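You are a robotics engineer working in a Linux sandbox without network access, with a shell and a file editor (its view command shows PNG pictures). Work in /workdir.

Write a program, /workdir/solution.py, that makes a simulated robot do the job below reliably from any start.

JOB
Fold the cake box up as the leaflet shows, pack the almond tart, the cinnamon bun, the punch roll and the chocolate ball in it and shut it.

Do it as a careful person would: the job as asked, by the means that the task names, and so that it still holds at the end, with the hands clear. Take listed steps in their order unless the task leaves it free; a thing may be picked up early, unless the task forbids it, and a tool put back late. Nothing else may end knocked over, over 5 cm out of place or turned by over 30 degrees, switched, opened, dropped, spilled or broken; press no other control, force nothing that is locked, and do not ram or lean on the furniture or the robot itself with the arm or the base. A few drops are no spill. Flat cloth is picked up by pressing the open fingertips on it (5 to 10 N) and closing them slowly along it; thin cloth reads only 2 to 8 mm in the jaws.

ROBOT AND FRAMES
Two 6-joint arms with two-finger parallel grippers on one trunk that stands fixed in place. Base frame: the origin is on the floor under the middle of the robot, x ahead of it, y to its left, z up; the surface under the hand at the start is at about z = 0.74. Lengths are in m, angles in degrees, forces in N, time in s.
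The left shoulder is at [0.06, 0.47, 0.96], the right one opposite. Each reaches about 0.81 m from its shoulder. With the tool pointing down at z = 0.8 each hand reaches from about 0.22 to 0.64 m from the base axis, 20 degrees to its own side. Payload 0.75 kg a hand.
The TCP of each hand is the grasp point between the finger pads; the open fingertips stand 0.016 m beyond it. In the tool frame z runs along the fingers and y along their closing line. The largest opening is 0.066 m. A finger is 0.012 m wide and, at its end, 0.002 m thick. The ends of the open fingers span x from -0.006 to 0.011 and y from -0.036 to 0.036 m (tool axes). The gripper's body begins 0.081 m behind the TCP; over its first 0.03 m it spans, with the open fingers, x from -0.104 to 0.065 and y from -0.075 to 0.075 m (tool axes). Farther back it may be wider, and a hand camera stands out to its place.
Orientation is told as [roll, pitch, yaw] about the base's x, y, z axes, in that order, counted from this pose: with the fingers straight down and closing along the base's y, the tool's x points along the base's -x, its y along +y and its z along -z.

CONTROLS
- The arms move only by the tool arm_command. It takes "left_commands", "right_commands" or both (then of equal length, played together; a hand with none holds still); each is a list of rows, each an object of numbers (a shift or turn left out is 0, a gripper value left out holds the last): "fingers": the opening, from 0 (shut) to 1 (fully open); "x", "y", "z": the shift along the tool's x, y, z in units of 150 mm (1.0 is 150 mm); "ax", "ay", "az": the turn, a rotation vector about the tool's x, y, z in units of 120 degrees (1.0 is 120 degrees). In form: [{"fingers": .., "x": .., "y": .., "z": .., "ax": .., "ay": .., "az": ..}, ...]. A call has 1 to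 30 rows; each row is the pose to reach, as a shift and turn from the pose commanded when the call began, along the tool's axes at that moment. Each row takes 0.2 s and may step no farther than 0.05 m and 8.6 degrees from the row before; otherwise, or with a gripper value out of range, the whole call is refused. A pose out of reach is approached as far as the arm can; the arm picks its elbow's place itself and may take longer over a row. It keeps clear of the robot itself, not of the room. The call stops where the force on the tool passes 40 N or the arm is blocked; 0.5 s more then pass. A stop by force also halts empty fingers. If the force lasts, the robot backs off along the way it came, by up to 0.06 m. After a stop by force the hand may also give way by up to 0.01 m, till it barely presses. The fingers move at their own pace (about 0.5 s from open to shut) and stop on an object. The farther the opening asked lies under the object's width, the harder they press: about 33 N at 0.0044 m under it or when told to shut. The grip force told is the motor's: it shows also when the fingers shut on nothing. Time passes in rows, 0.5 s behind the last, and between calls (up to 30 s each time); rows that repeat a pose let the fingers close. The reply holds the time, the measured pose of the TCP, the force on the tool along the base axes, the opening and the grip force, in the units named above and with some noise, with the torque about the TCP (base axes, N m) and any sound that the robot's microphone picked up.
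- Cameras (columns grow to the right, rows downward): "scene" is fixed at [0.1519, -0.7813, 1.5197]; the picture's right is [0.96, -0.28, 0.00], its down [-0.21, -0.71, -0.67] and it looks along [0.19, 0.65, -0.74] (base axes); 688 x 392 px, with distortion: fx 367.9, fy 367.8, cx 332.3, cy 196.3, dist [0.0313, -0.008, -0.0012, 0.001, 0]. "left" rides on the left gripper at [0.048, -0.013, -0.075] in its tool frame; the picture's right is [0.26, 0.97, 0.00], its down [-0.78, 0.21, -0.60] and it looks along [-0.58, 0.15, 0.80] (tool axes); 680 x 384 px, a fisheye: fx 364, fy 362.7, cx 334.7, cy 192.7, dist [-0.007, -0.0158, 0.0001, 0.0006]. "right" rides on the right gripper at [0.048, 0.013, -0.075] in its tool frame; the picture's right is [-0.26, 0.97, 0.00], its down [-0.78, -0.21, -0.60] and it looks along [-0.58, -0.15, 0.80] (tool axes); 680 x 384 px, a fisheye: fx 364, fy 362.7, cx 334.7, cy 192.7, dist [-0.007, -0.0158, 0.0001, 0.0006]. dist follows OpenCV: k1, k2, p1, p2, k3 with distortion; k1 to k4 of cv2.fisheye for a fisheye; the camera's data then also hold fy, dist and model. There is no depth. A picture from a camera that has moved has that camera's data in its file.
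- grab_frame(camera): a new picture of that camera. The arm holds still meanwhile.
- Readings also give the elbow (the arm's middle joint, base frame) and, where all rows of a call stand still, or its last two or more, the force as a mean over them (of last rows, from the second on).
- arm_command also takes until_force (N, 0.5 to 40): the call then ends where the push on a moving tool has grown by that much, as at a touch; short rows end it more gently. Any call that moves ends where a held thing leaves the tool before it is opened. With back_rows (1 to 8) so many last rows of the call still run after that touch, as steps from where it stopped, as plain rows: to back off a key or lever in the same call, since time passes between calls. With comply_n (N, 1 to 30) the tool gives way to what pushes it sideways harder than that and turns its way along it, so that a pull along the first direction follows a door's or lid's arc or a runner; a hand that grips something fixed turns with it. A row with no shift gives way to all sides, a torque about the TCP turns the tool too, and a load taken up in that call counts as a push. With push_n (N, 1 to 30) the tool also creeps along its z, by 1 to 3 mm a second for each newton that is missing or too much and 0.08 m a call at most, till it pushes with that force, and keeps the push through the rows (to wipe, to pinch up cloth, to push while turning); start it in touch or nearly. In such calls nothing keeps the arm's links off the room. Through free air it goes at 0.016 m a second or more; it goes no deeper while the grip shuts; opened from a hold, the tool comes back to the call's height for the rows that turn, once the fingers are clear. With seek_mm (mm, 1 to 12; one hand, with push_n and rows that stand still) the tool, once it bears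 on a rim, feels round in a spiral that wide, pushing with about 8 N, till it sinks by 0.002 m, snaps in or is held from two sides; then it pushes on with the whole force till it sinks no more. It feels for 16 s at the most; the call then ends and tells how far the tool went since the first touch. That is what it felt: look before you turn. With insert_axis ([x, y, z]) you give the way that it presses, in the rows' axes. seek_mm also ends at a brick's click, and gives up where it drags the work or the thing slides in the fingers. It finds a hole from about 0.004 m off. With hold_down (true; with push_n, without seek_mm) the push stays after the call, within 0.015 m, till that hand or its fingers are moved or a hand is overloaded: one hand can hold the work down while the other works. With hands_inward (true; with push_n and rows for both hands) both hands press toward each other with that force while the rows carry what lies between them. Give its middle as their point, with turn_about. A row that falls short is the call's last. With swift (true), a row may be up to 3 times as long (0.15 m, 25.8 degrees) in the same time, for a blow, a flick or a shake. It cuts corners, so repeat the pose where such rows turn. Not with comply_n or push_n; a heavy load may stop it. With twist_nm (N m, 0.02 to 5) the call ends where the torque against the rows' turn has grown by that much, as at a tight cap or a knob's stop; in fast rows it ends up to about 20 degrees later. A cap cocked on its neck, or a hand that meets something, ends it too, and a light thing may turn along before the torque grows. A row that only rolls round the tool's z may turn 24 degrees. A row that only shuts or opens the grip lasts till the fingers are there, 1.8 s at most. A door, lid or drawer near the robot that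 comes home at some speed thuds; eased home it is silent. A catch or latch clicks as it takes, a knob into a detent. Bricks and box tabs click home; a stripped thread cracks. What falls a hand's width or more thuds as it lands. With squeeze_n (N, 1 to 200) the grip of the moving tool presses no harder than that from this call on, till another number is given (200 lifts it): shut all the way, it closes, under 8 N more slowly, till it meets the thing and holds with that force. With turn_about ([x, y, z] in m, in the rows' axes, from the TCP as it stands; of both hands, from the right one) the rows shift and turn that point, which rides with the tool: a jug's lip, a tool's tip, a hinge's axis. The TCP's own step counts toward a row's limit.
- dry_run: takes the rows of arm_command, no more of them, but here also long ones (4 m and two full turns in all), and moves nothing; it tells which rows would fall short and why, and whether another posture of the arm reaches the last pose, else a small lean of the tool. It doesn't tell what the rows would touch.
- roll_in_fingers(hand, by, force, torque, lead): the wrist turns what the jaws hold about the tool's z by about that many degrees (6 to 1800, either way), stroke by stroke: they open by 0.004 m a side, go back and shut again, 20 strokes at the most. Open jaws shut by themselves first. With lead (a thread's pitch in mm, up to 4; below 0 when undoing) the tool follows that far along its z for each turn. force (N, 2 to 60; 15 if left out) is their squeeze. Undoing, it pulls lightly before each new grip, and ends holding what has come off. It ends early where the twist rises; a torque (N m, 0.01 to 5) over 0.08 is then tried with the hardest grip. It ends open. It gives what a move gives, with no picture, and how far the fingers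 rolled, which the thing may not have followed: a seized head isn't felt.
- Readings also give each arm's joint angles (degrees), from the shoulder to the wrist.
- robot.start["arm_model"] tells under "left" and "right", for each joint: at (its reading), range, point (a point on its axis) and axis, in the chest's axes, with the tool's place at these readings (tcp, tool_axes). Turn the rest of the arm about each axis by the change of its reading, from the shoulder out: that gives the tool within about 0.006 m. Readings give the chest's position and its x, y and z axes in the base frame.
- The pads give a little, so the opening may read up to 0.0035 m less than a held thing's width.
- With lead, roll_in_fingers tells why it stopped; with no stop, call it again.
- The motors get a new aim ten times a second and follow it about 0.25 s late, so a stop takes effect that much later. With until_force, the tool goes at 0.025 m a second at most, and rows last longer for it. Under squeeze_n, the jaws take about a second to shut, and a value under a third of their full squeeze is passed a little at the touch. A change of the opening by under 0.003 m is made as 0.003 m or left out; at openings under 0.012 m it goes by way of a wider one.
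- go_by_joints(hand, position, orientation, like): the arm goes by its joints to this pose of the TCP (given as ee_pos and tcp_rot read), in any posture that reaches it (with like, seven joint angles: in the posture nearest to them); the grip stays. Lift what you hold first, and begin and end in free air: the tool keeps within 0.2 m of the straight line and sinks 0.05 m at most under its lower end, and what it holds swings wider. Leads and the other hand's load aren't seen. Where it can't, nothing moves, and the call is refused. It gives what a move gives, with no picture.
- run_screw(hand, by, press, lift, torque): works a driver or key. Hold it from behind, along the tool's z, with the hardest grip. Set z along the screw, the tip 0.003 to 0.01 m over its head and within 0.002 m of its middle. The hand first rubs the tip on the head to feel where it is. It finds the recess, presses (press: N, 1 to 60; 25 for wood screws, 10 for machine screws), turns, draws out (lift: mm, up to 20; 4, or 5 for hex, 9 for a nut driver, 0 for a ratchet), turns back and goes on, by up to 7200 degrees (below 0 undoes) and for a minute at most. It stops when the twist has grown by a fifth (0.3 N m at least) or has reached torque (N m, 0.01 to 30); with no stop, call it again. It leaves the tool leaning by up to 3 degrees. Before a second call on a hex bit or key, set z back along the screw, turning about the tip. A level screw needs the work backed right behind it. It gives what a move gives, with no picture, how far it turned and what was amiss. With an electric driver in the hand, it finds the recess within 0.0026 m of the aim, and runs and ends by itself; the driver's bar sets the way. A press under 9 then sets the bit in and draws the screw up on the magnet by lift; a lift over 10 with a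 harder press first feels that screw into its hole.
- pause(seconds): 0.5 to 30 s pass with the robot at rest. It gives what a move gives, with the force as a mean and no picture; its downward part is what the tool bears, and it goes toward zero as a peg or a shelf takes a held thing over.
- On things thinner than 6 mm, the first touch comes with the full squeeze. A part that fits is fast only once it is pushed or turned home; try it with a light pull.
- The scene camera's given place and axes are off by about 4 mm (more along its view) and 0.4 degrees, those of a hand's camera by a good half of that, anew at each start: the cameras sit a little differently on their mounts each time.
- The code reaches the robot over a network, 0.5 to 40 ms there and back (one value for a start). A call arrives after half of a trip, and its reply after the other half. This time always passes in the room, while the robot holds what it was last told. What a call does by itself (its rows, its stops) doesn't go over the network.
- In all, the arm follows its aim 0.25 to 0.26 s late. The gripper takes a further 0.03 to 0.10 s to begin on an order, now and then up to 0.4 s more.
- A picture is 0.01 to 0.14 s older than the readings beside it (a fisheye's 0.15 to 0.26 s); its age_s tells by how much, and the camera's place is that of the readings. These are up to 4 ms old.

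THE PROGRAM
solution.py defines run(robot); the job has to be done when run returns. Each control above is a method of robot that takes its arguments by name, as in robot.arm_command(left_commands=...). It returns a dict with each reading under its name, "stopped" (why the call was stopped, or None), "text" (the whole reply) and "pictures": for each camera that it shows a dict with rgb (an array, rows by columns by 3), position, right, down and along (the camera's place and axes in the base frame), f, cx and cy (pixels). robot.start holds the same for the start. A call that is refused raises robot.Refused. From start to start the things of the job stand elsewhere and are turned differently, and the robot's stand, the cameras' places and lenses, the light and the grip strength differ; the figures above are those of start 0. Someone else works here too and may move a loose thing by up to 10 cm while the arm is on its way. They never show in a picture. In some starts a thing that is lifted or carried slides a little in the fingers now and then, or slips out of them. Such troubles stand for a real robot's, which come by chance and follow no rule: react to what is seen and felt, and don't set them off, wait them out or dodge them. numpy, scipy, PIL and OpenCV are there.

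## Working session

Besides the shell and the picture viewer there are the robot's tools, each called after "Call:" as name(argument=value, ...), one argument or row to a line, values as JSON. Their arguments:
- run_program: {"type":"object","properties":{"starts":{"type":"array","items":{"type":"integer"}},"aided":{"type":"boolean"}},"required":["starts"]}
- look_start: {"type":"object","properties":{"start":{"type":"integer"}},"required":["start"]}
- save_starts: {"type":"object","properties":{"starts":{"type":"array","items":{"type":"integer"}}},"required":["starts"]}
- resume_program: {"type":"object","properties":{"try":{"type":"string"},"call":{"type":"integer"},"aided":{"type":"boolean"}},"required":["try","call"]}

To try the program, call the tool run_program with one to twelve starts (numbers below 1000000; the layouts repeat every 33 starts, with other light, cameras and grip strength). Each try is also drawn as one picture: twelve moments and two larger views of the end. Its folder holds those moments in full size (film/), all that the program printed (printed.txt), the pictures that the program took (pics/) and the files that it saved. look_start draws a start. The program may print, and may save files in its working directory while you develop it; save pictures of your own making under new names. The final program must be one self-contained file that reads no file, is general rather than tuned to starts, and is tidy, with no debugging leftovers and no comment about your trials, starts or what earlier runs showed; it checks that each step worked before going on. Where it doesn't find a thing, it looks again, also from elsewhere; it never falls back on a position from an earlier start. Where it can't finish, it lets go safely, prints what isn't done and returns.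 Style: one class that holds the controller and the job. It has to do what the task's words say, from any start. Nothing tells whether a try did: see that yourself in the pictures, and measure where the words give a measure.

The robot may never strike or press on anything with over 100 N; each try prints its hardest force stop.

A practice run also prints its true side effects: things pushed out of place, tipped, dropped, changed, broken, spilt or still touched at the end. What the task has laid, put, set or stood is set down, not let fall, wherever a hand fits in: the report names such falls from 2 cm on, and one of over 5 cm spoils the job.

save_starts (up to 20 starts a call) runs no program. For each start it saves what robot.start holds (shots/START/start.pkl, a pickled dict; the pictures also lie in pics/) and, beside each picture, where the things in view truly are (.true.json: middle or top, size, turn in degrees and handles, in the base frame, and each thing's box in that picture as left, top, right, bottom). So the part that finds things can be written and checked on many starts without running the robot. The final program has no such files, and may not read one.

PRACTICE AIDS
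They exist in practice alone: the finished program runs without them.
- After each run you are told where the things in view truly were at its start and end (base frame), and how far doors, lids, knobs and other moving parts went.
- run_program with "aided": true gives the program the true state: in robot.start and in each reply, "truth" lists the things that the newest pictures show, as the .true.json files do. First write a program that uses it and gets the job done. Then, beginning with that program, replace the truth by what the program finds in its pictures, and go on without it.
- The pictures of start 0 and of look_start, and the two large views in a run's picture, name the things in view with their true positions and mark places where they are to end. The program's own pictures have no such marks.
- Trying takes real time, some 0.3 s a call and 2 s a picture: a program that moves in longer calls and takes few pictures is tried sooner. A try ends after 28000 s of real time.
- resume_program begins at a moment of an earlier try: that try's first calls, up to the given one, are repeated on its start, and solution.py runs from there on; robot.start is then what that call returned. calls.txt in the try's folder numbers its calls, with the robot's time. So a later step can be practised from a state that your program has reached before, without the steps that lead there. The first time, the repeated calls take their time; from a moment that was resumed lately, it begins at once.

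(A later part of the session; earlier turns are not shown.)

View /workdir/ends2.jpg

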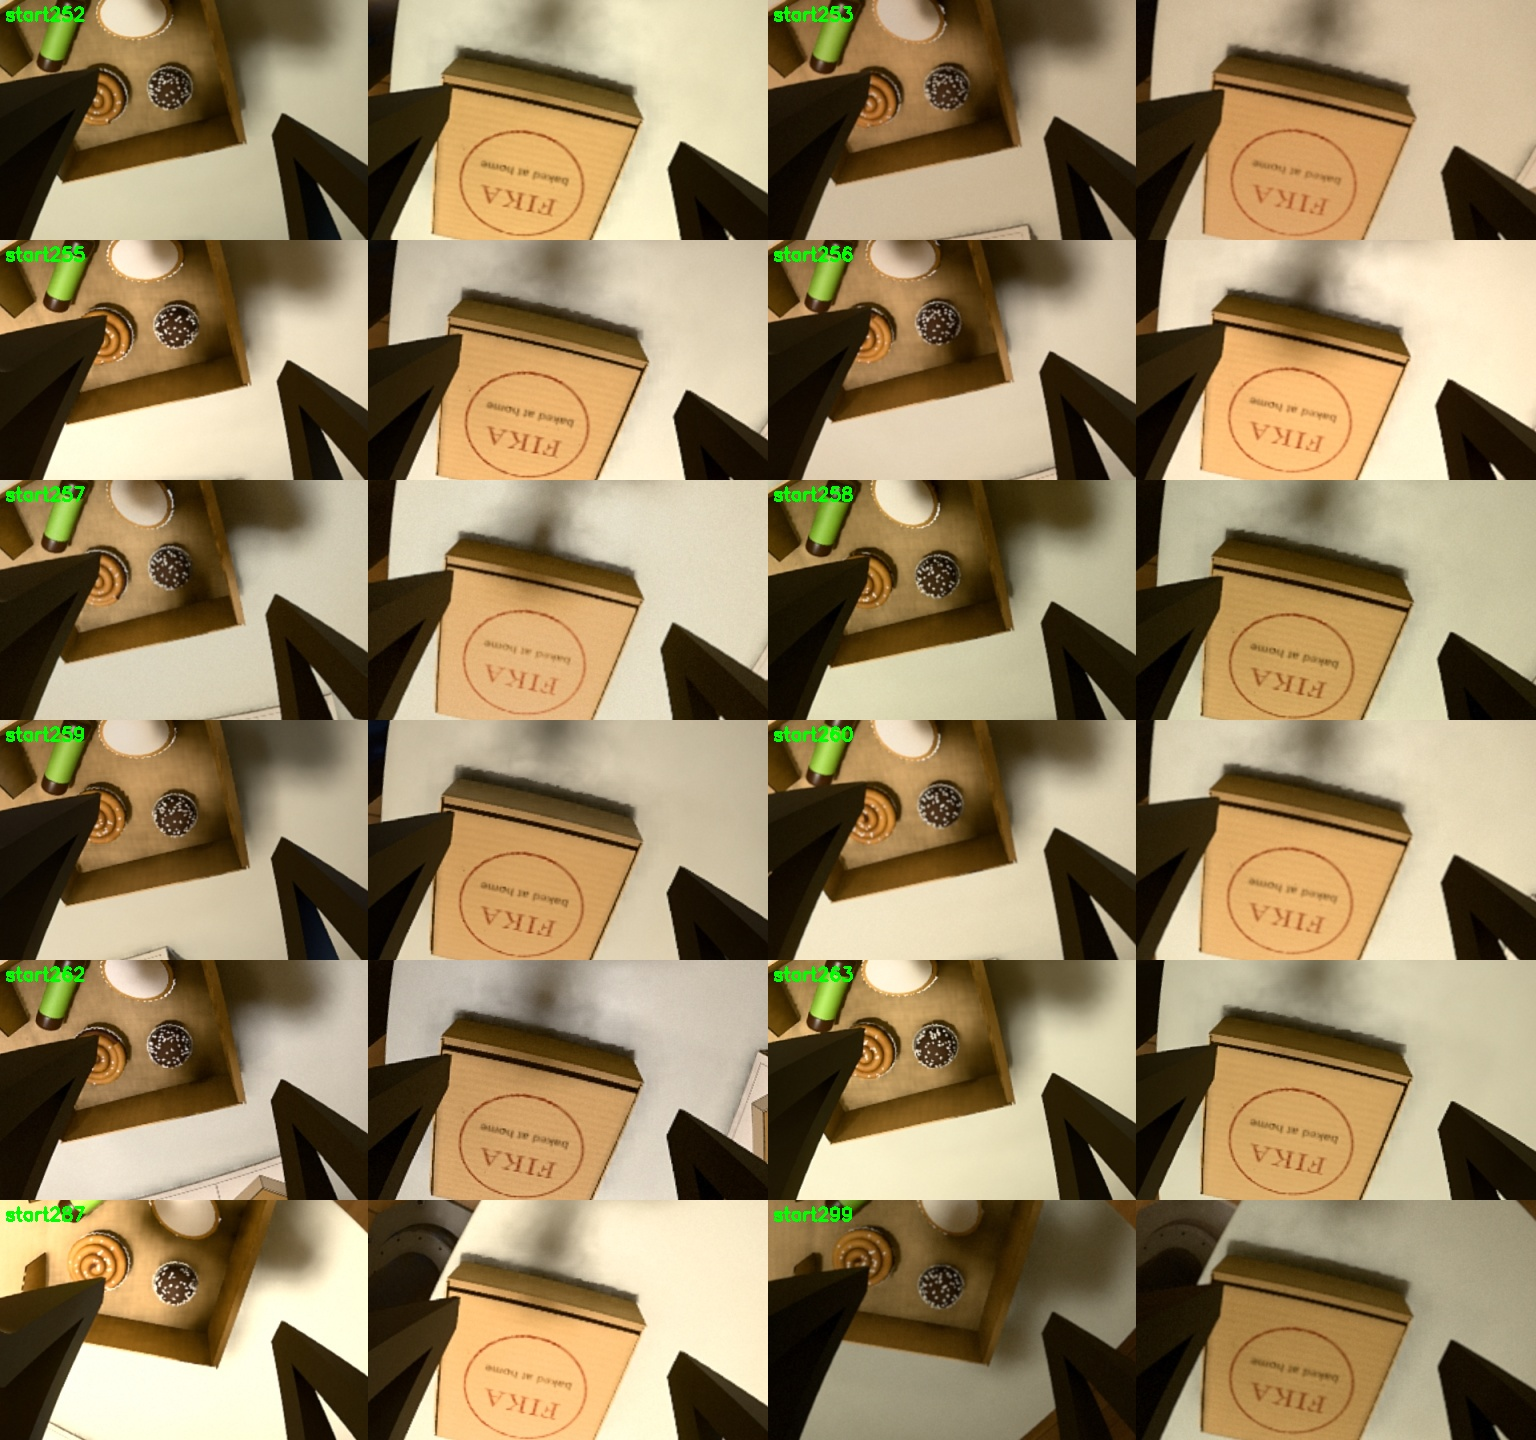

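View /workdir/ends.jpg

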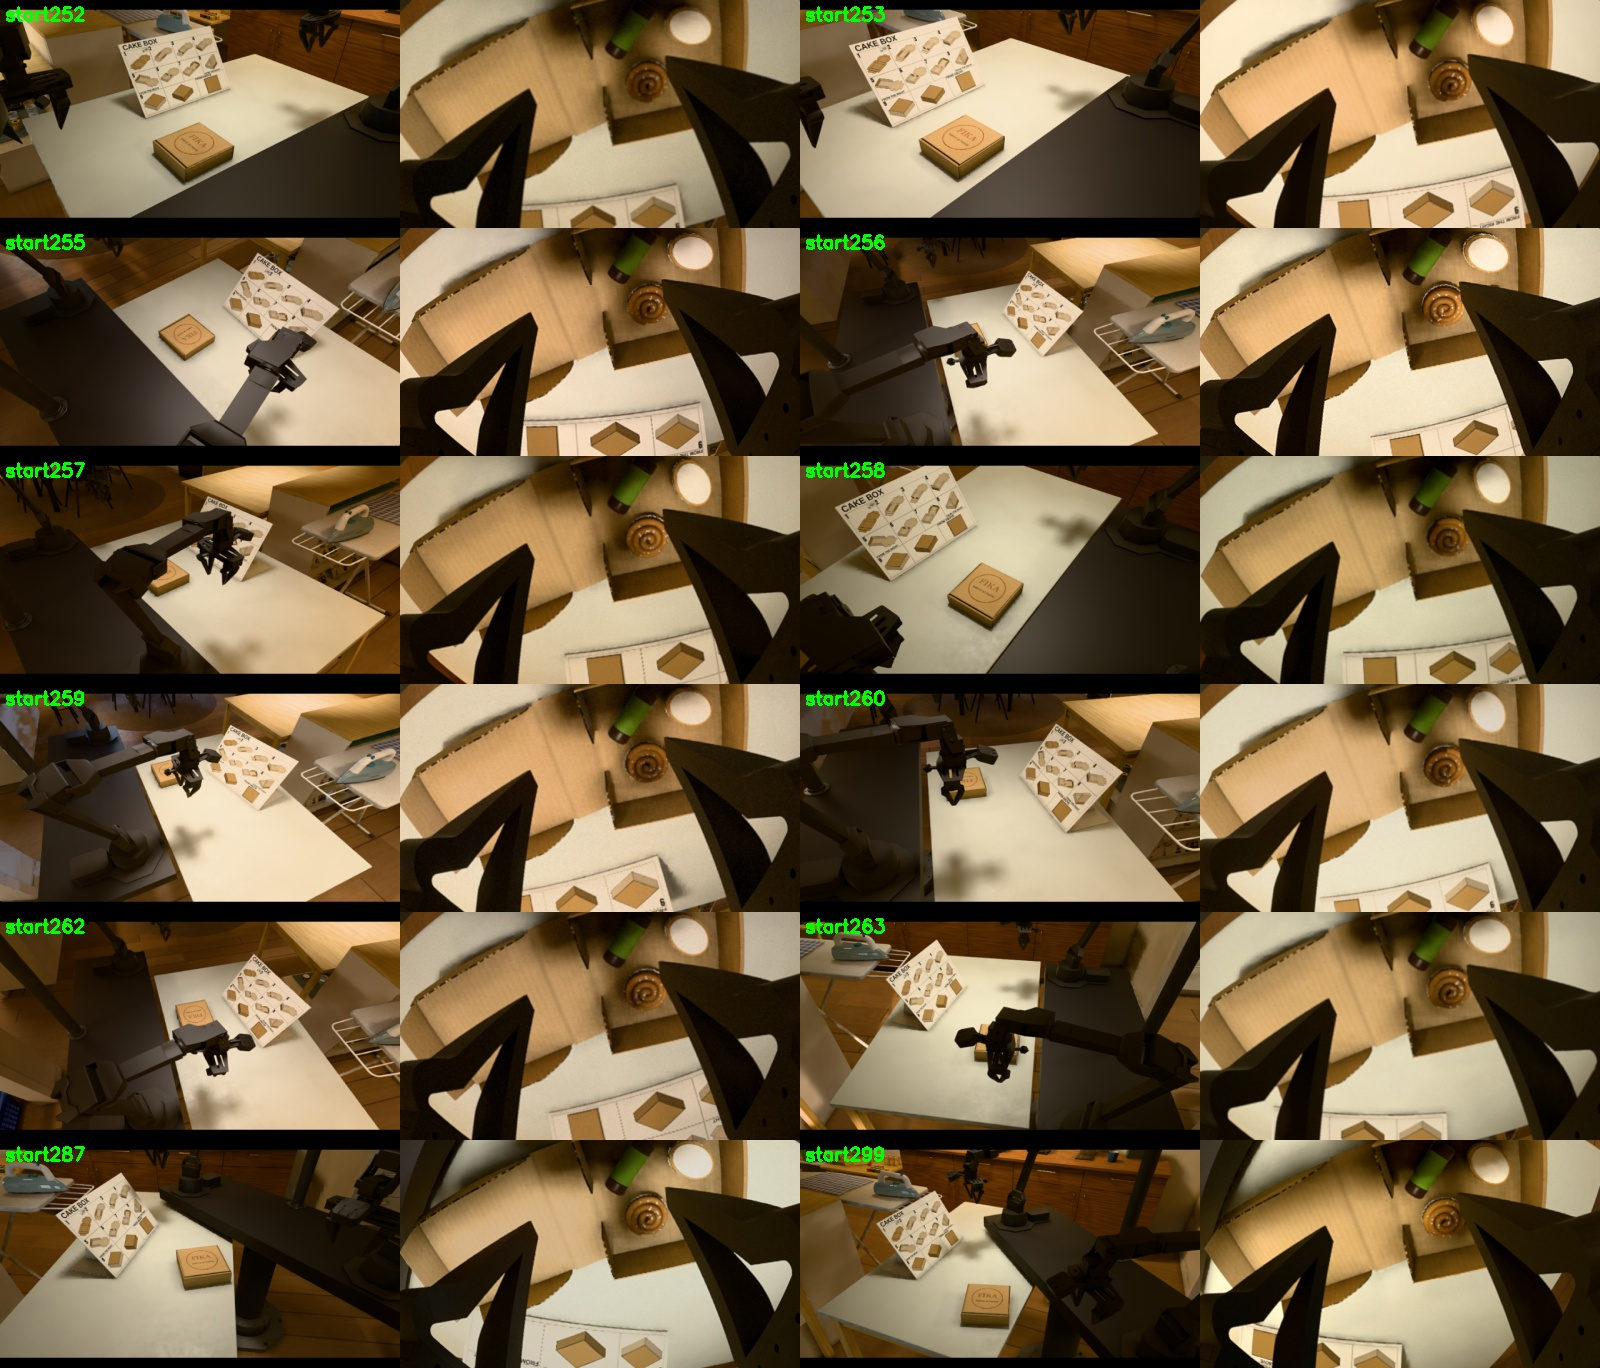

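```bash
cd /workdir && cat devsol.py; echo ------; cat dev.py; echo ------; cat merge.py; echo -----; cat lg.sh; grep -n "# DEV" core.py job.py | cut -c1-220
```

```text
import sys;sys.path.insert(0,'/workdir')
from dev import *
def run(robot):
    Dev(robot).play()
------
from job import *
import pickle,os,glob,time
np.set_printoptions(precision=1,suppress=True,linewidth=220)
TN={'front':'front wall','top':'wall top','inner':'inner wall','back':'back wall','lid':'lid','flap':'lid flap','side+':'right side','side-':'left side','ear+':'right front ear','ear-':'left front ear','heel+':'right back ear','heel-':'left back ear','wing+':'right lid wing','wing-':'left lid wing'}
import builtins
def print(*a,**k):
    with open('log.txt','a') as f: builtins.print(*a,**k,file=f)
say=builtins.print
class Dev(Job):
    def log(s,*a): print(f'[{s.calls}]',*a)
    def T(s): return {t['name']:t for t in getattr(s,'reply',s.reading).get('truth',[])}
    def true_angles(s):
        T=s.T();return {k:T['cake box '+v]['now'] for k,v in TN.items() if 'cake box '+v in T}
    def true_x(s):
        T=s.T();x=s.x.copy()
        for k,v in s.true_angles().items(): x[CREASE[k]]=v
        F=panel_frames(np.r_[np.zeros(BOX+3),x[BOX+3:]]);a=[];b=[]
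        PV={'side+':(83.5,0),'side-':(-83.5,0),'front':(0,-87.1),'back':(0,87.1),'lid':(0,139.3),'top':(0,-139.2),'flap':(0,307)}
        for k,v in PV.items():
            t=T.get('cake box '+TN[k])
            if k in('lid','flap') and 'cake box back wall' not in T and abs(x[CREASE['flap']])>5: continue
            if t: R,o=F[k];a.append((R@[*v,0]+o)[:2]);b.append(1000*np.array(t['pivot'][:2]))
        if 'cake box' in T: a.append([0,0]);b.append(1000*np.array(T['cake box']['centre'][:2]))
        if len(a)<2: return x
        a=np.array(a)@[1,1j];b=np.array(b)@[1,1j]
        r=((b-b.mean())*np.conj(a-a.mean())).sum();r/=abs(r);o=b.mean()-r*a.mean()
        x[BOX:BOX+3]=[o.real,o.imag,x[BOX+2]+wrap(np.degrees(np.angle(r))-x[BOX+2])];return x
    def watch(s,tag=''):
        s.photo('scene');s.note('watch '+tag)
    def true_places(s):
        if not hasattr(s,'places'): s.places={}
        for n,t in s.T().items():
            if n in PASTRIES: s.places[n]=np.array([t['centre'][0]*1000,t['centre'][1]*1000,t['yaw']])
    def track(s): s.x=s.true_x()
    def note(s,tag,hand='right',name=None):
        x=s.true_x();p,Rt=s.tool(hand);op=s.opening(hand);r=s.reading;a=s.true_angles();F=np.array(r[hand+'_contact_force'])
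        tips=[p+Rt@(TIP+[0,k*op/2,0]) for k in (1,-1)];extra=[l for l in r['text'].split('\n') if not l.startswith(('left','right','chest','time','stop'))]
        if name in FLAPS:
            cr=FLAPS[name][0];parent,_,ax,_=PANELS[cr[0]];R,t=panel_frames(x)[parent];c=t+R@[*np.mean([PANELS[k][1] for k in cr],0),0];u=unit(np.cross(EZ,R@[*ax,0.]))
            tips=sorted([(round(float((v-c)@u),1),round(float(v[2]-TABLE),1)) for v in tips])
            print(f'[{s.calls}] {name} {tag}: in {tips[0]} out {tips[1]} op {op:.1f} g {s.grip(hand)} F {F@u:.0f},{F[2]:.0f} |',*[a.get(n) for n in (['front']+cr if name=='inner' else cr)],*extra)
        else:
            R,t=panel_frames(x)['floor'];b=s.T().get('cake box',{})
            print(f'[{s.calls}] {tag}: tips',*[(v-t)@R+EZ for v in tips],f'op {op:.1f} g {s.grip(hand)} F',np.round(F@R),'| box',x[BOX:BOX+3],b.get('tilt',''),' '.join(f'{k} {v:.0f}' for k,v in a.items() if (k in name if name else abs(v)>2 and k not in getattr(s,'quiet',()))),*extra)
    def seen(s,shot,share,creases=()):
        x=s.true_x();a=s.true_angles()
        print(f'[{s.calls}] see {shot["name"]} {share:.2f} box',s.x[BOX:BOX+3],'err',(s.x-x)[BOX:BOX+3],{k:(round(s.angle(k)),round(a.get(k,-99))) for k in CREASE if k in creases or abs(s.angle(k)-a.get(k,s.angle(k)))>3},s.scores if len(getattr(s,'scores',[]))>1 else '')
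        s.draw(shot)
    def seen_pastry(s,shot,name,place,score):
        t=s.T().get(name);print(f'[{s.calls}] pastry {name} {shot["name"]} {score:.2f}',place,'err',place-np.r_[1000*np.array(t['centre'][:2]),t['yaw']] if t else '', t.get('tilt','') if t else '')
    def play(s,first=0,last=99):
        t0=time.time();done=[]
        try:
            for name,*step in s.steps()[first:last]:
                print('==',name);s.perform(*step);s.save(name.replace(' ','_'));done.append(f'{s.calls}')
        except Trouble as e: print('TROUBLE',e);say('TROUBLE in',name,e,'call',s.calls)
        print('checkpoints',*done,'real',int(time.time()-t0))
        s.withdraw()
    def draw(s,shot,tag=''):
        im=(255*(shot['rgb'][...,::-1]/255.)**0.8).astype(np.uint8);im=cv2.resize(im,None,fx=2,fy=2,interpolation=cv2.INTER_CUBIC)
        here,n,off,found=s.debug
        for u,v,o,f in zip(here,n,off,found):
            cv2.circle(im,tuple(np.int32(u*2+.5)),3,(0,200,0) if f and abs(o)<1.5 else (0,0,255) if f else (255,0,0),-1)
        cv2.putText(im,str(s.calls),(5,40),0,1.4,(0,255,0),3)
        cv2.imwrite(f'fit_{s.calls:04d}{tag}.jpg',im)
    HULL=np.array([[x,y,z] for x,ys,zs in((-104,(-28,28),(-81,-150)),(65,(-30,30),(-70,-125)),(-22,(-75,75),(-72,-100)),(22,(-75,75),(-72,-100)),(4,(-36,36),(16,)),(35,(-35,35),(-225,)),(-35,(-35,35),(-225,))) for y in ys for z in zs],float)
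    def near(s,hand,qs):
        k=int(os.getcwd().split('_start')[-1].split('_')[0])%33 if '_start' in os.getcwd() else -1
        L=pickle.load(open('/workdir/leaflets.pkl','rb'))
        worst=(999,);bend=(999,)
        for q in qs:
            p,R,_=chain(hand,q);bend=min(bend,(abs(q[4]),round(q[3])))
            if k in L:
                C=L[k];a,b=C[1]-C[0],C[3]-C[0];pts=p+s.HULL@R.T-C[0]
                u=np.clip(pts@a/(a@a),0,1);v=np.clip(pts@b/(b@b),0,1);n=unit(np.cross(a,b));n*=np.sign(n[2])
                d=np.linalg.norm(pts-u[:,None]*a-v[:,None]*b,axis=1)*np.where((pts@n<0)&(u>0)&(u<1)&(v<1),-1,1)
                worst=min(worst,(round(d.min()),*s.HULL[d.argmin()].tolist()))
        if worst[0]<30: s.log('NEAR leaflet',hand,worst)
        return bend
    def jump(s,hand,q):
        s.near(hand,np.linspace(s.joints(hand),q,8));return super().jump(hand,q)
    def send(s,plans,again=4,**o):
        for hand,plan in plans.items():
            b=s.near(hand,[a for a,_ in plan])
            if b[0]<11: s.log('SINGULAR',hand,round(b[0]),b[1])
        return super().send(plans,again,**o)
    def photo(s,name):
        shot=super().photo(name);pickle.dump((shot,s.x.copy(),s.P.copy(),s.true_x(),s.T()),open(f'shot_{s.calls:04d}.pkl','wb'));return shot
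    def save(s,tag=''):
        d={k:v for k,v in s.__dict__.items() if k not in('robot',)};pickle.dump(d,open(f'state_{s.calls}.pkl','wb'));print('checkpoint',tag,s.calls,'t',s.reading['time'])
    def load(s,run,call):
        d=pickle.load(open(f'/workdir/runs/{run}/state_{call}.pkl','rb'));s.__dict__.update(d);s.layout=OBLIQUE if (d.get('layout') or SQUARE)['slant'] else SQUARE
        if len(s.x)==58:
            s.x=np.insert(s.x,52,0.);s.x[SHOT:]=0;P=np.zeros((59,59));P[:52,:52]=s.P[:52,:52];P[52,52]=1e-4;P[53:,53:]=np.eye(6);s.P=P
    def resume(s,last=99):
        """Finds the checkpoint whose readings match the resumed moment and plays on from there."""
        st=s.robot.start;best=None
        key=lambda r:np.r_[r['time']/20,r['left_ee_pos'],r['right_ee_pos'],np.array(r['left_tcp_rot'])/100]
        start=os.getcwd().split('_start')[-1].split('_')[0]
        for f in glob.glob(f'/workdir/runs/*_start{start}/log.txt'):
            if int(f.split('/')[-2][:3])<93: continue
            for l in open(f):
                if l.startswith('checkpoint '):
                    _,tag,call,_,t=l.split()
                    if abs(float(t)-st['time'])<25:
                        run=f.split('/')[-2];r=pickle.load(open(f'/workdir/runs/{run}/state_{call}.pkl','rb'))['reading'];d=np.abs(key(r)-key(st))[1:].sum()
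                        if best is None or d<best[0]: best=(d,run,int(call),tag)
        say('resuming',best);s.load(best[1],best[2]);s.reading=st
        first=[f[0].replace(' ','_') for f in s.steps()].index(best[3])+1
        s.play(first,first+last)
------
import re,sys
def clean(t): return ''.join(l for l in t.splitlines(True) if not l.rstrip().endswith('# DEV'))
core,job=clean(open('/workdir/core.py').read()),clean(open('/workdir/job.py').read())
chead,cbody=core.split('class Core:\n')
jhead,jbody=job.split('class Job(Core):\n')
jhead=jhead.replace('from core import *\n\n','')
doc='''"""Folds a cake box up from its flat blank, packs four pastries in it and shuts it."""\n'''
cls='class Job:\n    """Keeps an estimate of the arms, the cameras and the box, fitted to pictures, and does the job with it."""\n\n'
out=doc+chead+jhead+cls+cbody.rstrip('\n')+'\n\n'+jbody.rstrip('\n')+'\n\n\ndef run(robot):\n    Job(robot).run()\n'
open(sys.argv[1] if len(sys.argv)>1 else '/workdir/final.py','w').write(out)
-----
#!/bin/bash
# lg.sh run from to [pattern] [width]
awk -v a=$2 -v b=$3 '{ if (match($0,/^\[[0-9]+\]/)) {n=substr($0,2,RLENGTH-2)+0; if (n>=a && n<=b) print} }' runs/$1/log.txt | grep -E "${4:-.}" | sed -E 's/ +/ /g; s/\[ /[/g; s/([0-9]\.[0-9])[0-9]{4,}/\1/g' | cut -c1-${5:-200}
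core.py:263:        self.calls = 0  # DEV
core.py:304:        self.calls += 1  # DEV
core.py:308:            self.log('REFUSED', control, refusal)  # DEV
core.py:313:        self.reply = reply if control != 'dry_run' else self.reply  # DEV
core.py:356:        self.debug = here, normal, offset, found  # DEV
core.py:569:            self.note('JUMPSTOP ' + stopped[:150] + str(q) + str(self.joints(hand)), hand)  # DEV
core.py:622:            self.note('STOP ' + stopped[:150], hand)  # DEV
job.py:84:        self.scores = [float(f[0]) for f in fits]  # DEV
job.py:88:        self.seen(shot, share, guesses[0])  # DEV
job.py:119:        self.log('seek', share, self.x[BOX:BOX + 3])  # DEV
job.py:216:                self.note('dragged')  # DEV
job.py:338:            self.note('rolled', name=self.doing)  # DEV
job.py:350:        self.note('down', name=name)  # DEV
job.py:354:            self.note('squeeze', name=name)  # DEV
job.py:367:        self.note('down', name=name)  # DEV
job.py:372:            self.note('closed', name=name)  # DEV
job.py:376:        self.note('slid', name=name)  # DEV
job.py:380:            self.note('rolled', name=name)  # DEV
job.py:385:        self.doing = name  # DEV
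job.py:434:        self.note('pinched', hand)  # DEV
job.py:444:        self.note('loose')  # DEV
job.py:446:        self.note('lagged')  # DEV
job.py:448:        self.note(f'flat {self.press["right"]:.0f}')  # DEV
job.py:451:        self.note('again')  # DEV
job.py:470:            self.note('bent')  # DEV
job.py:538:                self.note('carried', hand)  # DEV
job.py:577:                self.note('raised', 'left')  # DEV
job.py:604:            self.note(f'sleeve {fold:.0f} press {self.press["left"]:.0f}', 'left')  # DEV
job.py:608:            self.note('shut', 'left')  # DEV
job.py:624:                    self.note(f'ridge {self.grip("left")}')  # DEV
job.py:641:            self.note('off', 'left')  # DEV
job.py:662:        self.note('swept')  # DEV
job.py:664:        self.note('crimped')  # DEV
job.py:668:        self.note('freed')  # DEV
job.py:696:                self.note('held', 'left')  # DEV
job.py:701:                self.note('raised')  # DEV
job.py:703:                self.note('lowered')  # DEV
job.py:734:        self.note('forked')  # DEV
job.py:736:        self.note('upright')  # DEV
job.py:739:        self.note('over')  # DEV
job.py:742:        self.note('66')  # DEV
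job.py:758:        self.note('taken', 'left')  # DEV
job.py:765:        self.note('fronted', 'left')  # DEV
job.py:776:        self.note('backed')  # DEV
job.py:785:            self.note('tucking', 'left')  # DEV
job.py:789:        self.note('tucked', 'left')  # DEV
job.py:791:        self.note('entered', 'left')  # DEV
job.py:793:        self.note('freed', 'left')  # DEV
job.py:802:            self.note(f'home {lid} {self.tool("left")[0][2] - pose[0][2]:.1f}', 'left')  # DEV
job.py:821:        self.log('shown', shown)  # DEV
job.py:857:        self.log('scan', {n[:5]: (round(v, 2), self.places.get(n)) for n, v in scores.items()})  # DEV
job.py:870:                self.seen_pastry(shot, name, place, score)  # DEV
job.py:943:        self.seen_pastry(shot, name, seen, score)  # DEV
job.py:954:            self.note('gripped', hand)  # DEV
job.py:964:        self.log('transfer', name, hand, self.places[name], spot, np.round(100 * grasp[1][2]), grasp[2])  # DEV
job.py:969:                    self.note('carrying', hand)  # DEV
job.py:1079:        self.log('layout', self.on_table((290, 200)))  # DEV
job.py:1127:        except Trouble as trouble:  # DEV
job.py:1128:            self.log('RETRY', trouble)  # DEV
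job.py:1129:            if not retries:  # DEV
job.py:1130:                raise  # DEV
job.py:1131:            self.withdraw()  # DEV
job.py:1132:            with suppress(Trouble):  # DEV
job.py:1133:                self.survey(shift=10, yaw=4)  # DEV
job.py:1134:            self.perform(station, action, retries - 1)  # DEV
```

```bash
cd /workdir && cp devsol.py solution.py && df -h /workdir | tail -1 && sed -n 828,1075p job.py
```

```text
/dev/vda        252G   12G   70G  15% /
        else:
            self.front_box()
        self.back_box()
        for most in (108, 112, 116, 112):
            self.leave_lid('left')
            if self.see_lid(LID_DOWN):
                return self.press_lid()
            with suppress(Stopped):
                self.take_lid(min(self.angle('back', 'lid') - 87, 72))
                self.tuck_flap(most)
        return False

    # ---- the pastries

    def scan(self, x, yaw, height, least):
        """Sweeps the table with the hand cameras for free room and for what looks most like each missing pastry."""
        scores = {name: least for name in PASTRIES if name not in self.places}
        for y in (330, 190, 50, -80, -220):
            hand, other = HANDS[::1 if y > 0 else -1]
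            if y < 0 and min(scores.values(), default=1) > 0.7:
                break
            self.park(other)
            if self.overlook(hand, np.array([x, y, TABLE]), turn(EZ, yaw * SIDE[hand]) @ DOWN, height):
                shot = self.photo(hand)
                self.map_table(shot)
                for name in scores:
                    place, score = self.spot_pastry(shot, name, np.array([460, y]), 265)
                    if score > scores[name]:
                        scores[name], self.places[name] = score, place
        self.log('scan', {n[:5]: (round(v, 2), self.places.get(n)) for n, v in scores.items()})  # DEV

    def look_at(self, name):
        """Looks closely at where a pastry was last seen; returns the hand that has found it there, if any."""
        for _ in range(3):
            target = np.r_[self.places[name][:2], TABLE]
            # Close to the robot a hand has no room to lean toward its shoulder.
            reach = 690 if target[0] > 280 else 575
            hand, other = HANDS[::1 if stretch('left', target) < max(reach, stretch('right', target)) else -1]
            self.park(other)
            for _ in self.vantages(hand, target, turn(EZ, (90 if target[0] < 300 else 30) * SIDE[hand]) @ DOWN):
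                shot = self.photo(hand)
                place, score = self.spot_pastry(shot, name, target, 30)
                self.seen_pastry(shot, name, place, score)  # DEV
                if score > 0.55 and abs(place[:2] - target[:2]).max() < 22:
                    self.places[name] = place
                    return hand
                place, score = self.spot_pastry(shot, name, target, 140)
                if score > 0.65:
                    self.places[name] = place
                    break
            else:
                return None
        return None

    def find(self, name):
        """Finds a pastry, searching the table if it is not where it was; returns the hand that is best placed for it."""
        for sweep in (None, (400, 90, 260), (330, 90, 170), (450, 90, 170), (560, 60, 170), (390, 120, 150), (270, 90, 150)):
            if sweep:
                self.places.pop(name, None)
                self.scan(*sweep, 0.3)
            hand = name in self.places and self.look_at(name)
            if hand:
                return hand
        raise Trouble(f'the {name} is not found')

    def room(self, point, but):
        """How far a point lies from the box's walls, once they stand, and from all pastries but one."""
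        gaps = [np.linalg.norm(point[:2] - place[:2]) - PASTRIES[name][0] / 2 for name, place in self.places.items() if name != but]
        if self.angle('front') > 45:
            gaps.append(abs(abs(self.in_box(point)).max() - 83) - 8)
        return min(gaps, default=200)

    def in_box(self, point):
        return (point[:2] - self.x[BOX:BOX + 2]) @ turn(EZ, self.x[BOX + 2])[:2, :2]

    def in_the_way(self, point, margin=0.0):
        """How far a point lies inside the room that the work needs."""
        normal, distance = self.layout['waiting']
        card = np.linalg.norm(self.in_box(point) - EDGE_PLACE[:, :2], axis=1).min() if self.angle('front') < 45 else np.inf
        return np.maximum(np.array([distance - point[:2] @ normal, 265 - point[0], 50 - card]) + margin, 0).sum()

    def grasps(self, hand, name, shift=0.0):
        """The ways to grip a pastry across its width and shift it, as (cost, TCP, axes, opening), the best first."""
        length, width, height = PASTRIES[name][:3]
        centre, is_round, found = np.r_[self.places[name][:2], TABLE + height / 2], length < width + 5, []
        outward = np.cross(unit(np.r_[(centre - SHOULDER[hand])[:2], 0]), EZ)
        axes = [EY] if centre[0] < 270 else [turn(EZ, swing) @ outward for swing in (0, 15, -15, 30, -30)]
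        leans = [turn(axis, lean) for lean, axis in product(range(3, 52, 3), axes)]

        def tilt_cost(tool):
            return 120 * abs(tool[2, 1]) + np.interp(np.degrees(np.arccos(-tool[2, 2])), (0, 36, 51), (0, 18, 60))
        for spin in range(0, 360, 20) if is_round else (55, 70, 90, 110, 125, 235, 250, 270, 290, 305):
            across = turn(EZ, self.places[name][2] + spin) @ EX
            upright = np.c_[np.cross(across, -EZ), across, -EZ]
            for R in [upright, *sorted(leans @ upright, key=tilt_cost)]:
                slant = abs(R[2, 1])
                gap = min(66, width + np.clip(30 - 55 * slant, 10, 22))
                depth = (height / 2 - 4 + 3 * slant - gap / 2 * slant) / -R[2, 2]
                p = centre - R @ (TIP - depth * EZ)
                body = p + BODY @ R.T
                if stretch(hand, p + shift, R) < 585 and body[:, 2].min() > TABLE + 10 and self.reaches(hand, p, R):
                    low = [centre + s * (gap / 2 + 9) * across for s in (1, -1)] + list(body[body[:, 2] < TABLE + 42])
                    room = min(self.room(at + way, name) + 2.5 * max(at[2] - TABLE - 26, 0) for at in low for way in (0, shift))
                    cost = tilt_cost(R) + 4 * max(20 - room, 0) + (0 if is_round else abs(spin % 180 - 90)) \
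                        + 0.05 * abs(self.joints_for(hand, p, R)[5])
                    found.append((cost, p, R, gap))
                    break
        return sorted(found, key=lambda grasp: grasp[0])

    def take(self, hand, name, p, R, gap):
        """Makes sure that a pastry is still there, and closes the fingers gently on it."""
        self.hover(hand, p + 90 * R[:, 2] / R[2, 2], R)
        self.move(hand, [(p + 45 * R[:, 2] / R[2, 2], R, gap)])
        shot, place = self.photo(hand), self.places[name][:2].copy()
        seen, score = self.spot_pastry(shot, name, place, 30)
        self.seen_pastry(shot, name, seen, score)  # DEV
        # The hand's shadow may hide it; then it counts as there once it has been found in the same place again.
        if (score < 0.35 or np.linalg.norm(seen[:2] - place) > 12) and np.linalg.norm(place - self.doubted) > 5:
            self.doubted = place
            return False
        self.doubted = np.zeros(2)
        self.move(hand, [(p - 6 * R[:, 2], R, gap), (p, R, gap)], wait=1)
        self.trim(hand, 2, 1)
        for wait in (9, 2, 2, 2, 2, 2):
            before = self.opening(hand)
            self.move(hand, [(p, R, 0)], wait=wait, squeeze_n=PASTRIES[name][4])
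            self.note('gripped', hand)  # DEV
            if before - self.opening(hand) < 1:
                if before < PASTRIES[name][1] + 2:
                    break
                # Fingertips that drag on the table stop the jaws early.
                p = p + 2 * EZ
        return self.holds(hand, name)

    def transfer(self, hand, name, grasp, way, spot):
        """Carries a pastry along (TCP, axes) poses and sets it down at the last, which puts it at `spot`."""
        self.log('transfer', name, hand, self.places[name], spot, np.round(100 * grasp[1][2]), grasp[2])  # DEV
        try:
            if self.take(hand, name, *grasp):
                for poses, speed, place in ((way[:1], 25, self.places[name]), (way[1:-1], 25, spot), (way[-1:], 5, spot)):
                    self.move(hand, [(*pose, 0) for pose in poses], speed=speed, wait=1, again=0)
                    self.note('carrying', hand)  # DEV
                    if not self.holds(hand, name):
                        break
                    self.places[name][:2] = place[:2]
        except Stopped:
            here, (p, R, _) = self.tool(hand)[0], grasp
            self.places[name][:2] = here[:2]
            # A pastry that is still held goes back to where it came from, since that place is free.
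            if self.holds(hand, name) and here[2] > way[-1][0][2] + 8:
                passed = [pose for pose in way[:-2] if np.linalg.norm((pose[0] - p)[:2]) < np.linalg.norm((here - p)[:2]) + 10]
                with suppress(Stopped):
                    self.move(hand, [(*pose, 0) for pose in (*passed[::-1], (p + 8 * EZ, R), (p + EZ, R))], speed=12, wait=1)
                    self.places[name][:2] = p[:2]
        p, R = self.tool(hand, self.goal[hand])
        gap = min(66, max(self.opening(hand), PASTRIES[name][1]) + 8)
        self.move(hand, [(p, R, gap)], steady=True, wait=2)
        self.move(hand, [(p - 30 * R[:, 2], R, gap), (*self.leaned(hand, p - 30 * R[:, 2] + 60 * EZ, R), gap)], squeeze_n=200)

    def holds(self, hand, name):
        return self.opening(hand) > 0.55 * PASTRIES[name][1]

    def set_aside(self, hand, name, attempt):
        """The left hand moves a pastry to free room among the waiting ones; the right brings it to the left.

        Returns whether there is a better place for it than where it lies.
        """
        centre = self.places[name][:2].copy()

        def cost(spot):
            return (10 if hand == 'left' else 0.5) * self.in_the_way(spot, 15) + 0.5 * np.linalg.norm(spot - centre) \
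                + max(stretch('left', spot), 530) + 2 * max(stretch(hand, spot), 575) \
                - 3 * min(self.room(spot, name), 58) - 4 * min(self.on_table(spot), 40)
        spots = [spot for spot in MAP_CORNER + MAP_STEP * np.argwhere(np.ones(MAP_SHAPE))
                 if self.on_table(spot) > 24 and self.room(spot, name) > PASTRIES[name][0] / 2 + 10 and stretch(hand, spot) < 700]
        spots.sort(key=cost)
        plans = []
        for spot in spots[:24:3] + spots[24:480:12]:
            # A place that is not as good is only worth taking for the sake of a better grasp.
            if any(plan[0] <= cost(spot) for plan in plans):
                break
            shift = np.r_[spot - centre, 1]
            if np.linalg.norm(shift) < 16:
                return False
            grasps = self.grasps(hand, name, shift)
            grasps = grasps[attempt:] + grasps[:attempt]
            for price, p, R, gap in grasps:
                if self.glides(hand, p + 40 * EZ, shift, R) and self.reaches(hand, p + shift, R):
                    way = [(p + 40 * EZ, R)] + [(p + shift + rise * EZ, R) for rise in (40, 8, 0)]
                    plans.append((cost(spot) + 3 * (price - grasps[0][0]), (p, R, gap), way, spot))
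                    break
        if not plans:
            raise Trouble(f'there is no room for the {name} within reach')
        self.transfer(hand, name, *min(plans, key=lambda plan: plan[0])[1:])
        return True

    def stow(self, name):
        """Sets a pastry into its corner of the box, with the fingers closing along the diagonal."""
        corner = np.array([*PASTRIES[name][3], 0])
        centre, spot, plans = np.r_[self.places[name][:2], TABLE], self.at(corner), []
        for cost, p, R, gap in self.grasps('left', name, spot - centre):
            for across in (self.along(corner), self.along(-corner)):
                spin = wrap(np.degrees(np.arctan2(across[1], across[0]) - np.arctan2(R[1, 1], R[0, 1])))
                end, axes = spot + turn(EZ, spin) @ (p - centre) + 3 * EZ, turn(EZ, spin) @ R
                first, last = self.joints_for('left', p, R), self.joints_for('left', end + 62 * EZ, axes)
                if last is not None and stretch('left', end, axes) < 592 and abs(last[5]) < 165 and abs(last[5] - first[5]) < 170:
                    plans.append((cost + 0.1 * abs(spin), p, R, gap, end, axes))
        if not plans:
            raise Trouble('the box is out of reach')
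        _, p, R, gap, end, axes = min(plans, key=lambda plan: plan[0])
        # The pastry stays low until it nears the box's wall.
        middle = self.at([0, 0, 0])
        near = p + max(0, 1 - 170 / np.linalg.norm((p - middle)[:2])) * np.r_[(middle - p)[:2], 0]
        way = [(p + 40 * EZ, R), (near + 40 * EZ, R), (near + 66 * EZ, R), (near + 66 * EZ, R), (end + 63 * EZ, axes),
               (end + 8 * EZ, axes), (end, axes)]
        self.transfer('left', name, (p, R, gap), way, spot)

    def clear_away(self, name):
        """Brings a pastry to where it waits for the box."""
        for attempt in range(6):
            hand = self.find(name)
            waits = not self.in_the_way(self.places[name], -15 * (attempt > 0)) and stretch('left', self.places[name][:2]) < 690
            if waits or not self.set_aside(hand, name, attempt // 2):
                return
        raise Trouble(f'the {name} stays in the way')

    def pack(self, name):
        for attempt in range(7):
            if abs(self.in_box(self.places[name])).max() > 80:
                self.park('right')
                self.inspect(self.at([0, -20, 0]), turn(EZ, -30) @ DOWN, hand='left')
            hand = self.find(name)
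            place = self.in_box(self.places[name])
            if np.linalg.norm(place - PASTRIES[name][3]) < 20:
                return
            far = stretch('left', self.places[name][:2]) > 615 and attempt < 3
            awkward = abs(place).max() > 80 and (far or hand == 'right' or self.in_the_way(self.places[name], -30))
            if not (awkward and self.set_aside(hand, name, attempt // 2)):
                self.stow(name)
        raise Trouble(f'the {name} does not get into the box')

    # ---- the job

    def prepare(self):
        self.find_blank()
        for hand, other in (HANDS[::-1], HANDS):
            self.park(other)
            self.calibrate(hand)
```

Call:
run_program(
  starts=[253,257,248,262],
  aided=true,
)

```text
start 253: the program ran to its end; ended at 1452 s after 1074 calls; force stops 0; side effects: none; picture: runs/112_start253/film.png
truly, at the start (base frame, m): cake box middle [0.339, -0.139, 0.741], turned 178.0 degrees; almond tart middle [0.408, 0.21, 0.752], turned 45.0 degrees; cake box inside top [0.339, -0.141, 0.742], turned 178.0 degrees; cinnamon bun middle [0.392, 0.116, 0.753], turned 1.0 degrees; punch roll middle [0.548, 0.107, 0.752], turned -37.0 degrees; chocolate ball middle [0.317, 0.177, 0.756], turned -91.0 degrees; cake box right side middle [0.229, -0.135, 0.741], turned to -0.0 degrees (shut 90.0, open 0.0); cake box right front ear middle [0.234, -0.022, 0.741], turned to -0.0 degrees (shut 90.0, open 0.0); cake box front wall middle [0.343, -0.026, 0.741], turned to -0.0 degrees (shut 90.0, open 0.0); cake box wall top middle [0.344, 0.002, 0.741], turned to -0.0 degrees (shut 90.0, open 0.0); cake box inner wall middle [0.345, 0.03, 0.741], turned to -0.0 degrees (shut 90.0, open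 0.0); cake box right back ear middle [0.226, -0.248, 0.741], turned to 0.0 degrees (shut 90.0, open 0.0); cake box left side middle [0.448, -0.143, 0.741], turned to -0.0 degrees (shut 90.0, open 0.0); cake box left front ear middle [0.452, -0.029, 0.741], turned to -0.0 degrees (shut 90.0, open 0.0); cake box back wall middle [0.335, -0.252, 0.741], turned to -0.0 degrees (shut 90.0, open 0.0); cake box left back ear middle [0.444, -0.256, 0.741], turned to 0.0 degrees (shut 90.0, open 0.0)
truly, at the end (base frame, m): cake box middle [0.36, 0.015, 0.741], turned 180.0 degrees; cake box inside top [0.36, 0.014, 0.742], turned 180.0 degrees; cake box wall top middle [0.36, 0.1, 0.793], turned to 84.9 degrees (shut 90.0, open 0.0); cake box right front ear middle [0.307, 0.1, 0.766], turned to 89.6 degrees (shut 90.0, open 0.0); cake box front wall middle [0.361, 0.102, 0.767], turned to 89.5 degrees (shut 90.0, open 0.0); cake box lid flap middle [0.36, 0.094, 0.773], turned to 88.0 degrees (shut 90.0, open 0.0); cake box inner wall middle [0.36, 0.097, 0.768], turned to 94.3 degrees (shut 90.0, open 0.0); cake box back wall middle [0.359, -0.073, 0.767], turned to 87.7 degrees (shut 90.0, open 0.0)
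truly, parts that move: cake box right side turns from 90 (shut) to 0 (open) degrees: -0 at the start, -0 to 153 on the way, 90.8 at the end; cake box right front ear turns from 90 (shut) to 0 (open) degrees: -0 at the start, -25.9 to 157.4 on the way, 89.6 at the end; cake box front wall turns from 90 (shut) to 0 (open) degrees: -0 at the start, -0.1 to 90.7 on the way, 89.5 at the end; cake box wall top turns from 90 (shut) to 0 (open) degrees: -0 at the start, -0.2 to 89.4 on the way, 84.9 at the end; cake box inner wall turns from 90 (shut) to 0 (open) degrees: -0 at the start, -0 to 126.4 on the way, 94.3 at the end; cake box right back ear turns from 90 (shut) to 0 (open) degrees: 0 at the start, -26.2 to 172 on the way, 89.5 at the end; cake box left side turns from 90 (shut) to 0 (open) degrees: -0 at the start, -0 to 154.1 on the way, 89.1 at the end; cake box left front ear turns from 90 (shut) to 0 (open) degrees: -0 at the start, -28.3 to 156.3 on the way, 89.6 at the end

start 257: the program ran to its end; ended at 1525 s after 1098 calls; force stops 0; side effects: none; picture: runs/112_start257/film.png
truly, at the start (base frame, m): cake box middle [0.455, -0.099, 0.741], turned -179.0 degrees; almond tart middle [0.335, 0.232, 0.752], turned 108.0 degrees; cake box inside top [0.455, -0.1, 0.742], turned -179.0 degrees; cinnamon bun middle [0.503, 0.174, 0.753], turned 52.0 degrees; punch roll middle [0.437, 0.248, 0.752], turned -168.0 degrees; chocolate ball middle [0.527, 0.103, 0.757], turned -4.0 degrees; cake box right side middle [0.346, -0.101, 0.741], turned to -0.0 degrees (shut 90.0, open 0.0); cake box right front ear middle [0.344, 0.013, 0.741], turned to -0.0 degrees (shut 90.0, open 0.0); cake box right back ear middle [0.348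, -0.213, 0.741], turned to 0.0 degrees (shut 90.0, open 0.0); cake box front wall middle [0.453, 0.015, 0.741], turned to -0.0 degrees (shut 90.0, open 0.0); cake box wall top middle [0.452, 0.043, 0.741], turned to -0.0 degrees (shut 90.0, open 0.0); cake box back wall middle [0.458, -0.212, 0.741], turned to 0.0 degrees (shut 90.0, open 0.0); cake box inner wall middle [0.452, 0.071, 0.741], turned to -0.0 degrees (shut 90.0, open 0.0); cake box left side middle [0.565, -0.096, 0.741], turned to 0.0 degrees (shut 90.0, open 0.0); cake box left front ear middle [0.562, 0.018, 0.741], turned to 0.0 degrees (shut 90.0, open 0.0); cake box right lid wing middle [0.359, -0.327, 0.741], turned to 0.0 degrees (shut 90.0, open 0.0)
truly, at the end (base frame, m): cake box inside top [0.363, 0.017, 0.742], turned -179.0 degrees; cake box wall top middle [0.362, 0.103, 0.793], turned to 84.9 degrees (shut 90.0, open 0.0); cake box front wall middle [0.362, 0.105, 0.767], turned to 89.5 degrees (shut 90.0, open 0.0); cake box inner wall middle [0.362, 0.1, 0.768], turned to 94.3 degrees (shut 90.0, open 0.0); cake box lid flap middle [0.362, 0.097, 0.77], turned to 87.3 degrees (shut 90.0, open 0.0); cake box back wall middle [0.364, -0.07, 0.767], turned to 87.7 degrees (shut 90.0, open 0.0)
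truly, parts that move: cake box right side turns from 90 (shut) to 0 (open) degrees: -0 at the start, -0 to 154 on the way, 89.9 at the end; cake box right front ear turns from 90 (shut) to 0 (open) degrees: -0 at the start, -28.3 to 156.9 on the way, 89.6 at the end; cake box right back ear turns from 90 (shut) to 0 (open) degrees: 0 at the start, -28.5 to 172 on the way, 89.5 at the end; cake box front wall turns from 90 (shut) to 0 (open) degrees: -0 at the start, -0.1 to 91.2 on the way, 89.5 at the end; cake box wall top turns from 90 (shut) to 0 (open) degrees: -0 at the start, -2.4 to 89.3 on the way, 84.9 at the end; cake box back wall turns from 90 (shut) to 0 (open) degrees: 0 at the start, -2.6 to 90.5 on the way, 87.7 at the end; cake box inner wall turns from 90 (shut) to 0 (open) degrees: -0 at the start, -0 to 129.1 on the way, 94.3 at the end; cake box left side turns from 90 (shut) to 0 (open) degrees: 0 at the start, 0 to 155 on the way, 89.5 at the end

start 248: the program ran to its end; ended at 1491 s after 1129 calls; force stops 0; side effects: none; picture: runs/112_start248/film.png
truly, at the start (base frame, m): cake box middle [0.354, -0.069, 0.741], turned 173.0 degrees; almond tart middle [0.548, 0.231, 0.752], turned -107.0 degrees; cake box inside top [0.354, -0.071, 0.742], turned 173.0 degrees; cinnamon bun middle [0.376, 0.225, 0.753], turned -144.0 degrees; punch roll middle [0.269, 0.269, 0.752], turned -73.0 degrees; chocolate ball middle [0.336, 0.418, 0.756], turned 31.0 degrees; cake box front wall middle [0.368, 0.043, 0.741], turned to -0.0 degrees (shut 90.0, open 0.0); cake box wall top middle [0.371, 0.071, 0.741], turned to -0.0 degrees (shut 90.0, open 0.0); cake box right side middle [0.245, -0.056, 0.741], turned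 to -0.0 degrees (shut 90.0, open 0.0); cake box right front ear middle [0.259, 0.057, 0.741], turned to -0.0 degrees (shut 90.0, open 0.0); cake box inner wall middle [0.374, 0.099, 0.741], turned to -0.0 degrees (shut 90.0, open 0.0); cake box left side middle [0.463, -0.083, 0.741], turned to -0.0 degrees (shut 90.0, open 0.0); cake box left front ear middle [0.476, 0.031, 0.741], turned to -0.0 degrees (shut 90.0, open 0.0); cake box back wall middle [0.34, -0.182, 0.741], turned to -0.0 degrees (shut 90.0, open 0.0); cake box right back ear middle [0.232, -0.168, 0.741], turned to 0.0 degrees (shut 90.0, open 0.0); cake box left back ear middle [0.449, -0.194, 0.741], turned to 0.0 degrees (shut 90.0, open 0.0)
truly, at the end (base frame, m): cake box inside top [0.354, 0.02, 0.742], turned -179.0 degrees; cake box wall top middle [0.352, 0.107, 0.793], turned to 85.0 degrees (shut 90.0, open 0.0); cake box front wall middle [0.352, 0.109, 0.767], turned to 89.5 degrees (shut 90.0, open 0.0); cake box lid flap middle [0.352, 0.1, 0.772], turned to 87.8 degrees (shut 90.0, open 0.0); cake box inner wall middle [0.352, 0.104, 0.768], turned to 94.2 degrees (shut 90.0, open 0.0); cake box back wall middle [0.355, -0.067, 0.767], turned to 87.7 degrees (shut 90.0, open 0.0)
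truly, parts that move: cake box front wall turns from 90 (shut) to 0 (open) degrees: -0 at the start, -0.1 to 90.5 on the way, 89.5 at the end; cake box wall top turns from 90 (shut) to 0 (open) degrees: -0 at the start, -2.8 to 88.8 on the way, 85 at the end; cake box right side turns from 90 (shut) to 0 (open) degrees: -0 at the start, -0 to 154.4 on the way, 90.7 at the end; cake box right front ear turns from 90 (shut) to 0 (open) degrees: -0 at the start, -28.5 to 160.7 on the way, 89.6 at the end; cake box inner wall turns from 90 (shut) to 0 (open) degrees: -0 at the start, -0.1 to 128.1 on the way, 94.2 at the end; cake box left side turns from 90 (shut) to 0 (open) degrees: -0 at the start, -0 to 154.1 on the way, 89.9 at the end; cake box left front ear turns from 90 (shut) to 0 (open) degrees: -0 at the start, -27.8 to 158.9 on the way, 89.6 at the end; cake box back wall turns from 90 (shut) to 0 (open) degrees: -0 at the start, -2.7 to 90.5 on the way, 87.7 at the end

start 262: the program ran to its end; ended at 1565 s after 1188 calls; force stops 0; side effects: none; picture: runs/112_start262/film.png
truly, at the start (base frame, m): cake box middle [0.424, -0.147, 0.741], turned -171.0 degrees; almond tart middle [0.264, 0.127, 0.752], turned -43.0 degrees; cake box inside top [0.424, -0.148, 0.742], turned -171.0 degrees; cinnamon bun middle [0.423, 0.373, 0.753], turned 133.0 degrees; punch roll middle [0.431, 0.156, 0.752], turned 131.0 degrees; chocolate ball middle [0.539, 0.236, 0.756], turned -109.0 degrees; cake box right front ear middle [0.299, -0.051, 0.741], turned to -0.0 degrees (shut 90.0, open 0.0); cake box right side middle [0.315, -0.163, 0.741], turned to -0.0 degrees (shut 90.0, open 0.0); cake box front wall middle [0.407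, -0.035, 0.741], turned to -0.0 degrees (shut 90.0, open 0.0); cake box wall top middle [0.403, -0.007, 0.741], turned to -0.0 degrees (shut 90.0, open 0.0); cake box inner wall middle [0.399, 0.02, 0.741], turned to -0.0 degrees (shut 90.0, open 0.0); cake box right back ear middle [0.332, -0.275, 0.741], turned to 0.0 degrees (shut 90.0, open 0.0); cake box left front ear middle [0.515, -0.018, 0.741], turned to -0.0 degrees (shut 90.0, open 0.0); cake box back wall middle [0.441, -0.259, 0.741], turned to -0.0 degrees (shut 90.0, open 0.0); cake box left side middle [0.532, -0.131, 0.741], turned to -0.0 degrees (shut 90.0, open 0.0); cake box left back ear middle [0.548, -0.242, 0.741], turned to 0.0 degrees (shut 90.0, open 0.0)
truly, at the end (base frame, m): cake box inside top [0.361, 0.009, 0.742], turned -179.0 degrees; cake box wall top middle [0.36, 0.095, 0.793], turned to 84.4 degrees (shut 90.0, open 0.0); cake box front wall middle [0.36, 0.097, 0.767], turned to 89.5 degrees (shut 90.0, open 0.0); cake box lid flap middle [0.36, 0.089, 0.774], turned to 88.3 degrees (shut 90.0, open 0.0); cake box inner wall middle [0.36, 0.092, 0.768], turned to 94.8 degrees (shut 90.0, open 0.0); cake box right back ear middle [0.307, -0.076, 0.767], turned to 89.5 degrees (shut 90.0, open 0.0); cake box back wall middle [0.363, -0.078, 0.767], turned to 87.7 degrees (shut 90.0, open 0.0)
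truly, parts that move: cake box right front ear turns from 90 (shut) to 0 (open) degrees: -0 at the start, -38.3 to 159.2 on the way, 89.6 at the end; cake box right side turns from 90 (shut) to 0 (open) degrees: -0 at the start, -0 to 156.9 on the way, 89.7 at the end; cake box front wall turns from 90 (shut) to 0 (open) degrees: -0 at the start, -0.1 to 90.5 on the way, 89.5 at the end; cake box wall top turns from 90 (shut) to 0 (open) degrees: -0 at the start, -0 to 89 on the way, 84.4 at the end; cake box inner wall turns from 90 (shut) to 0 (open) degrees: -0 at the start, -0 to 128.5 on the way, 94.8 at the end; cake box right back ear turns from 90 (shut) to 0 (open) degrees: 0 at the start, -38.8 to 172 on the way, 89.5 at the end; cake box left front ear turns from 90 (shut) to 0 (open) degrees: -0 at the start, -29.1 to 154.9 on the way, 89.6 at the end; cake box back wall turns from 90 (shut) to 0 (open) degrees: -0 at the start, -3.1 to 90.5 on the way, 87.7 at the end
```

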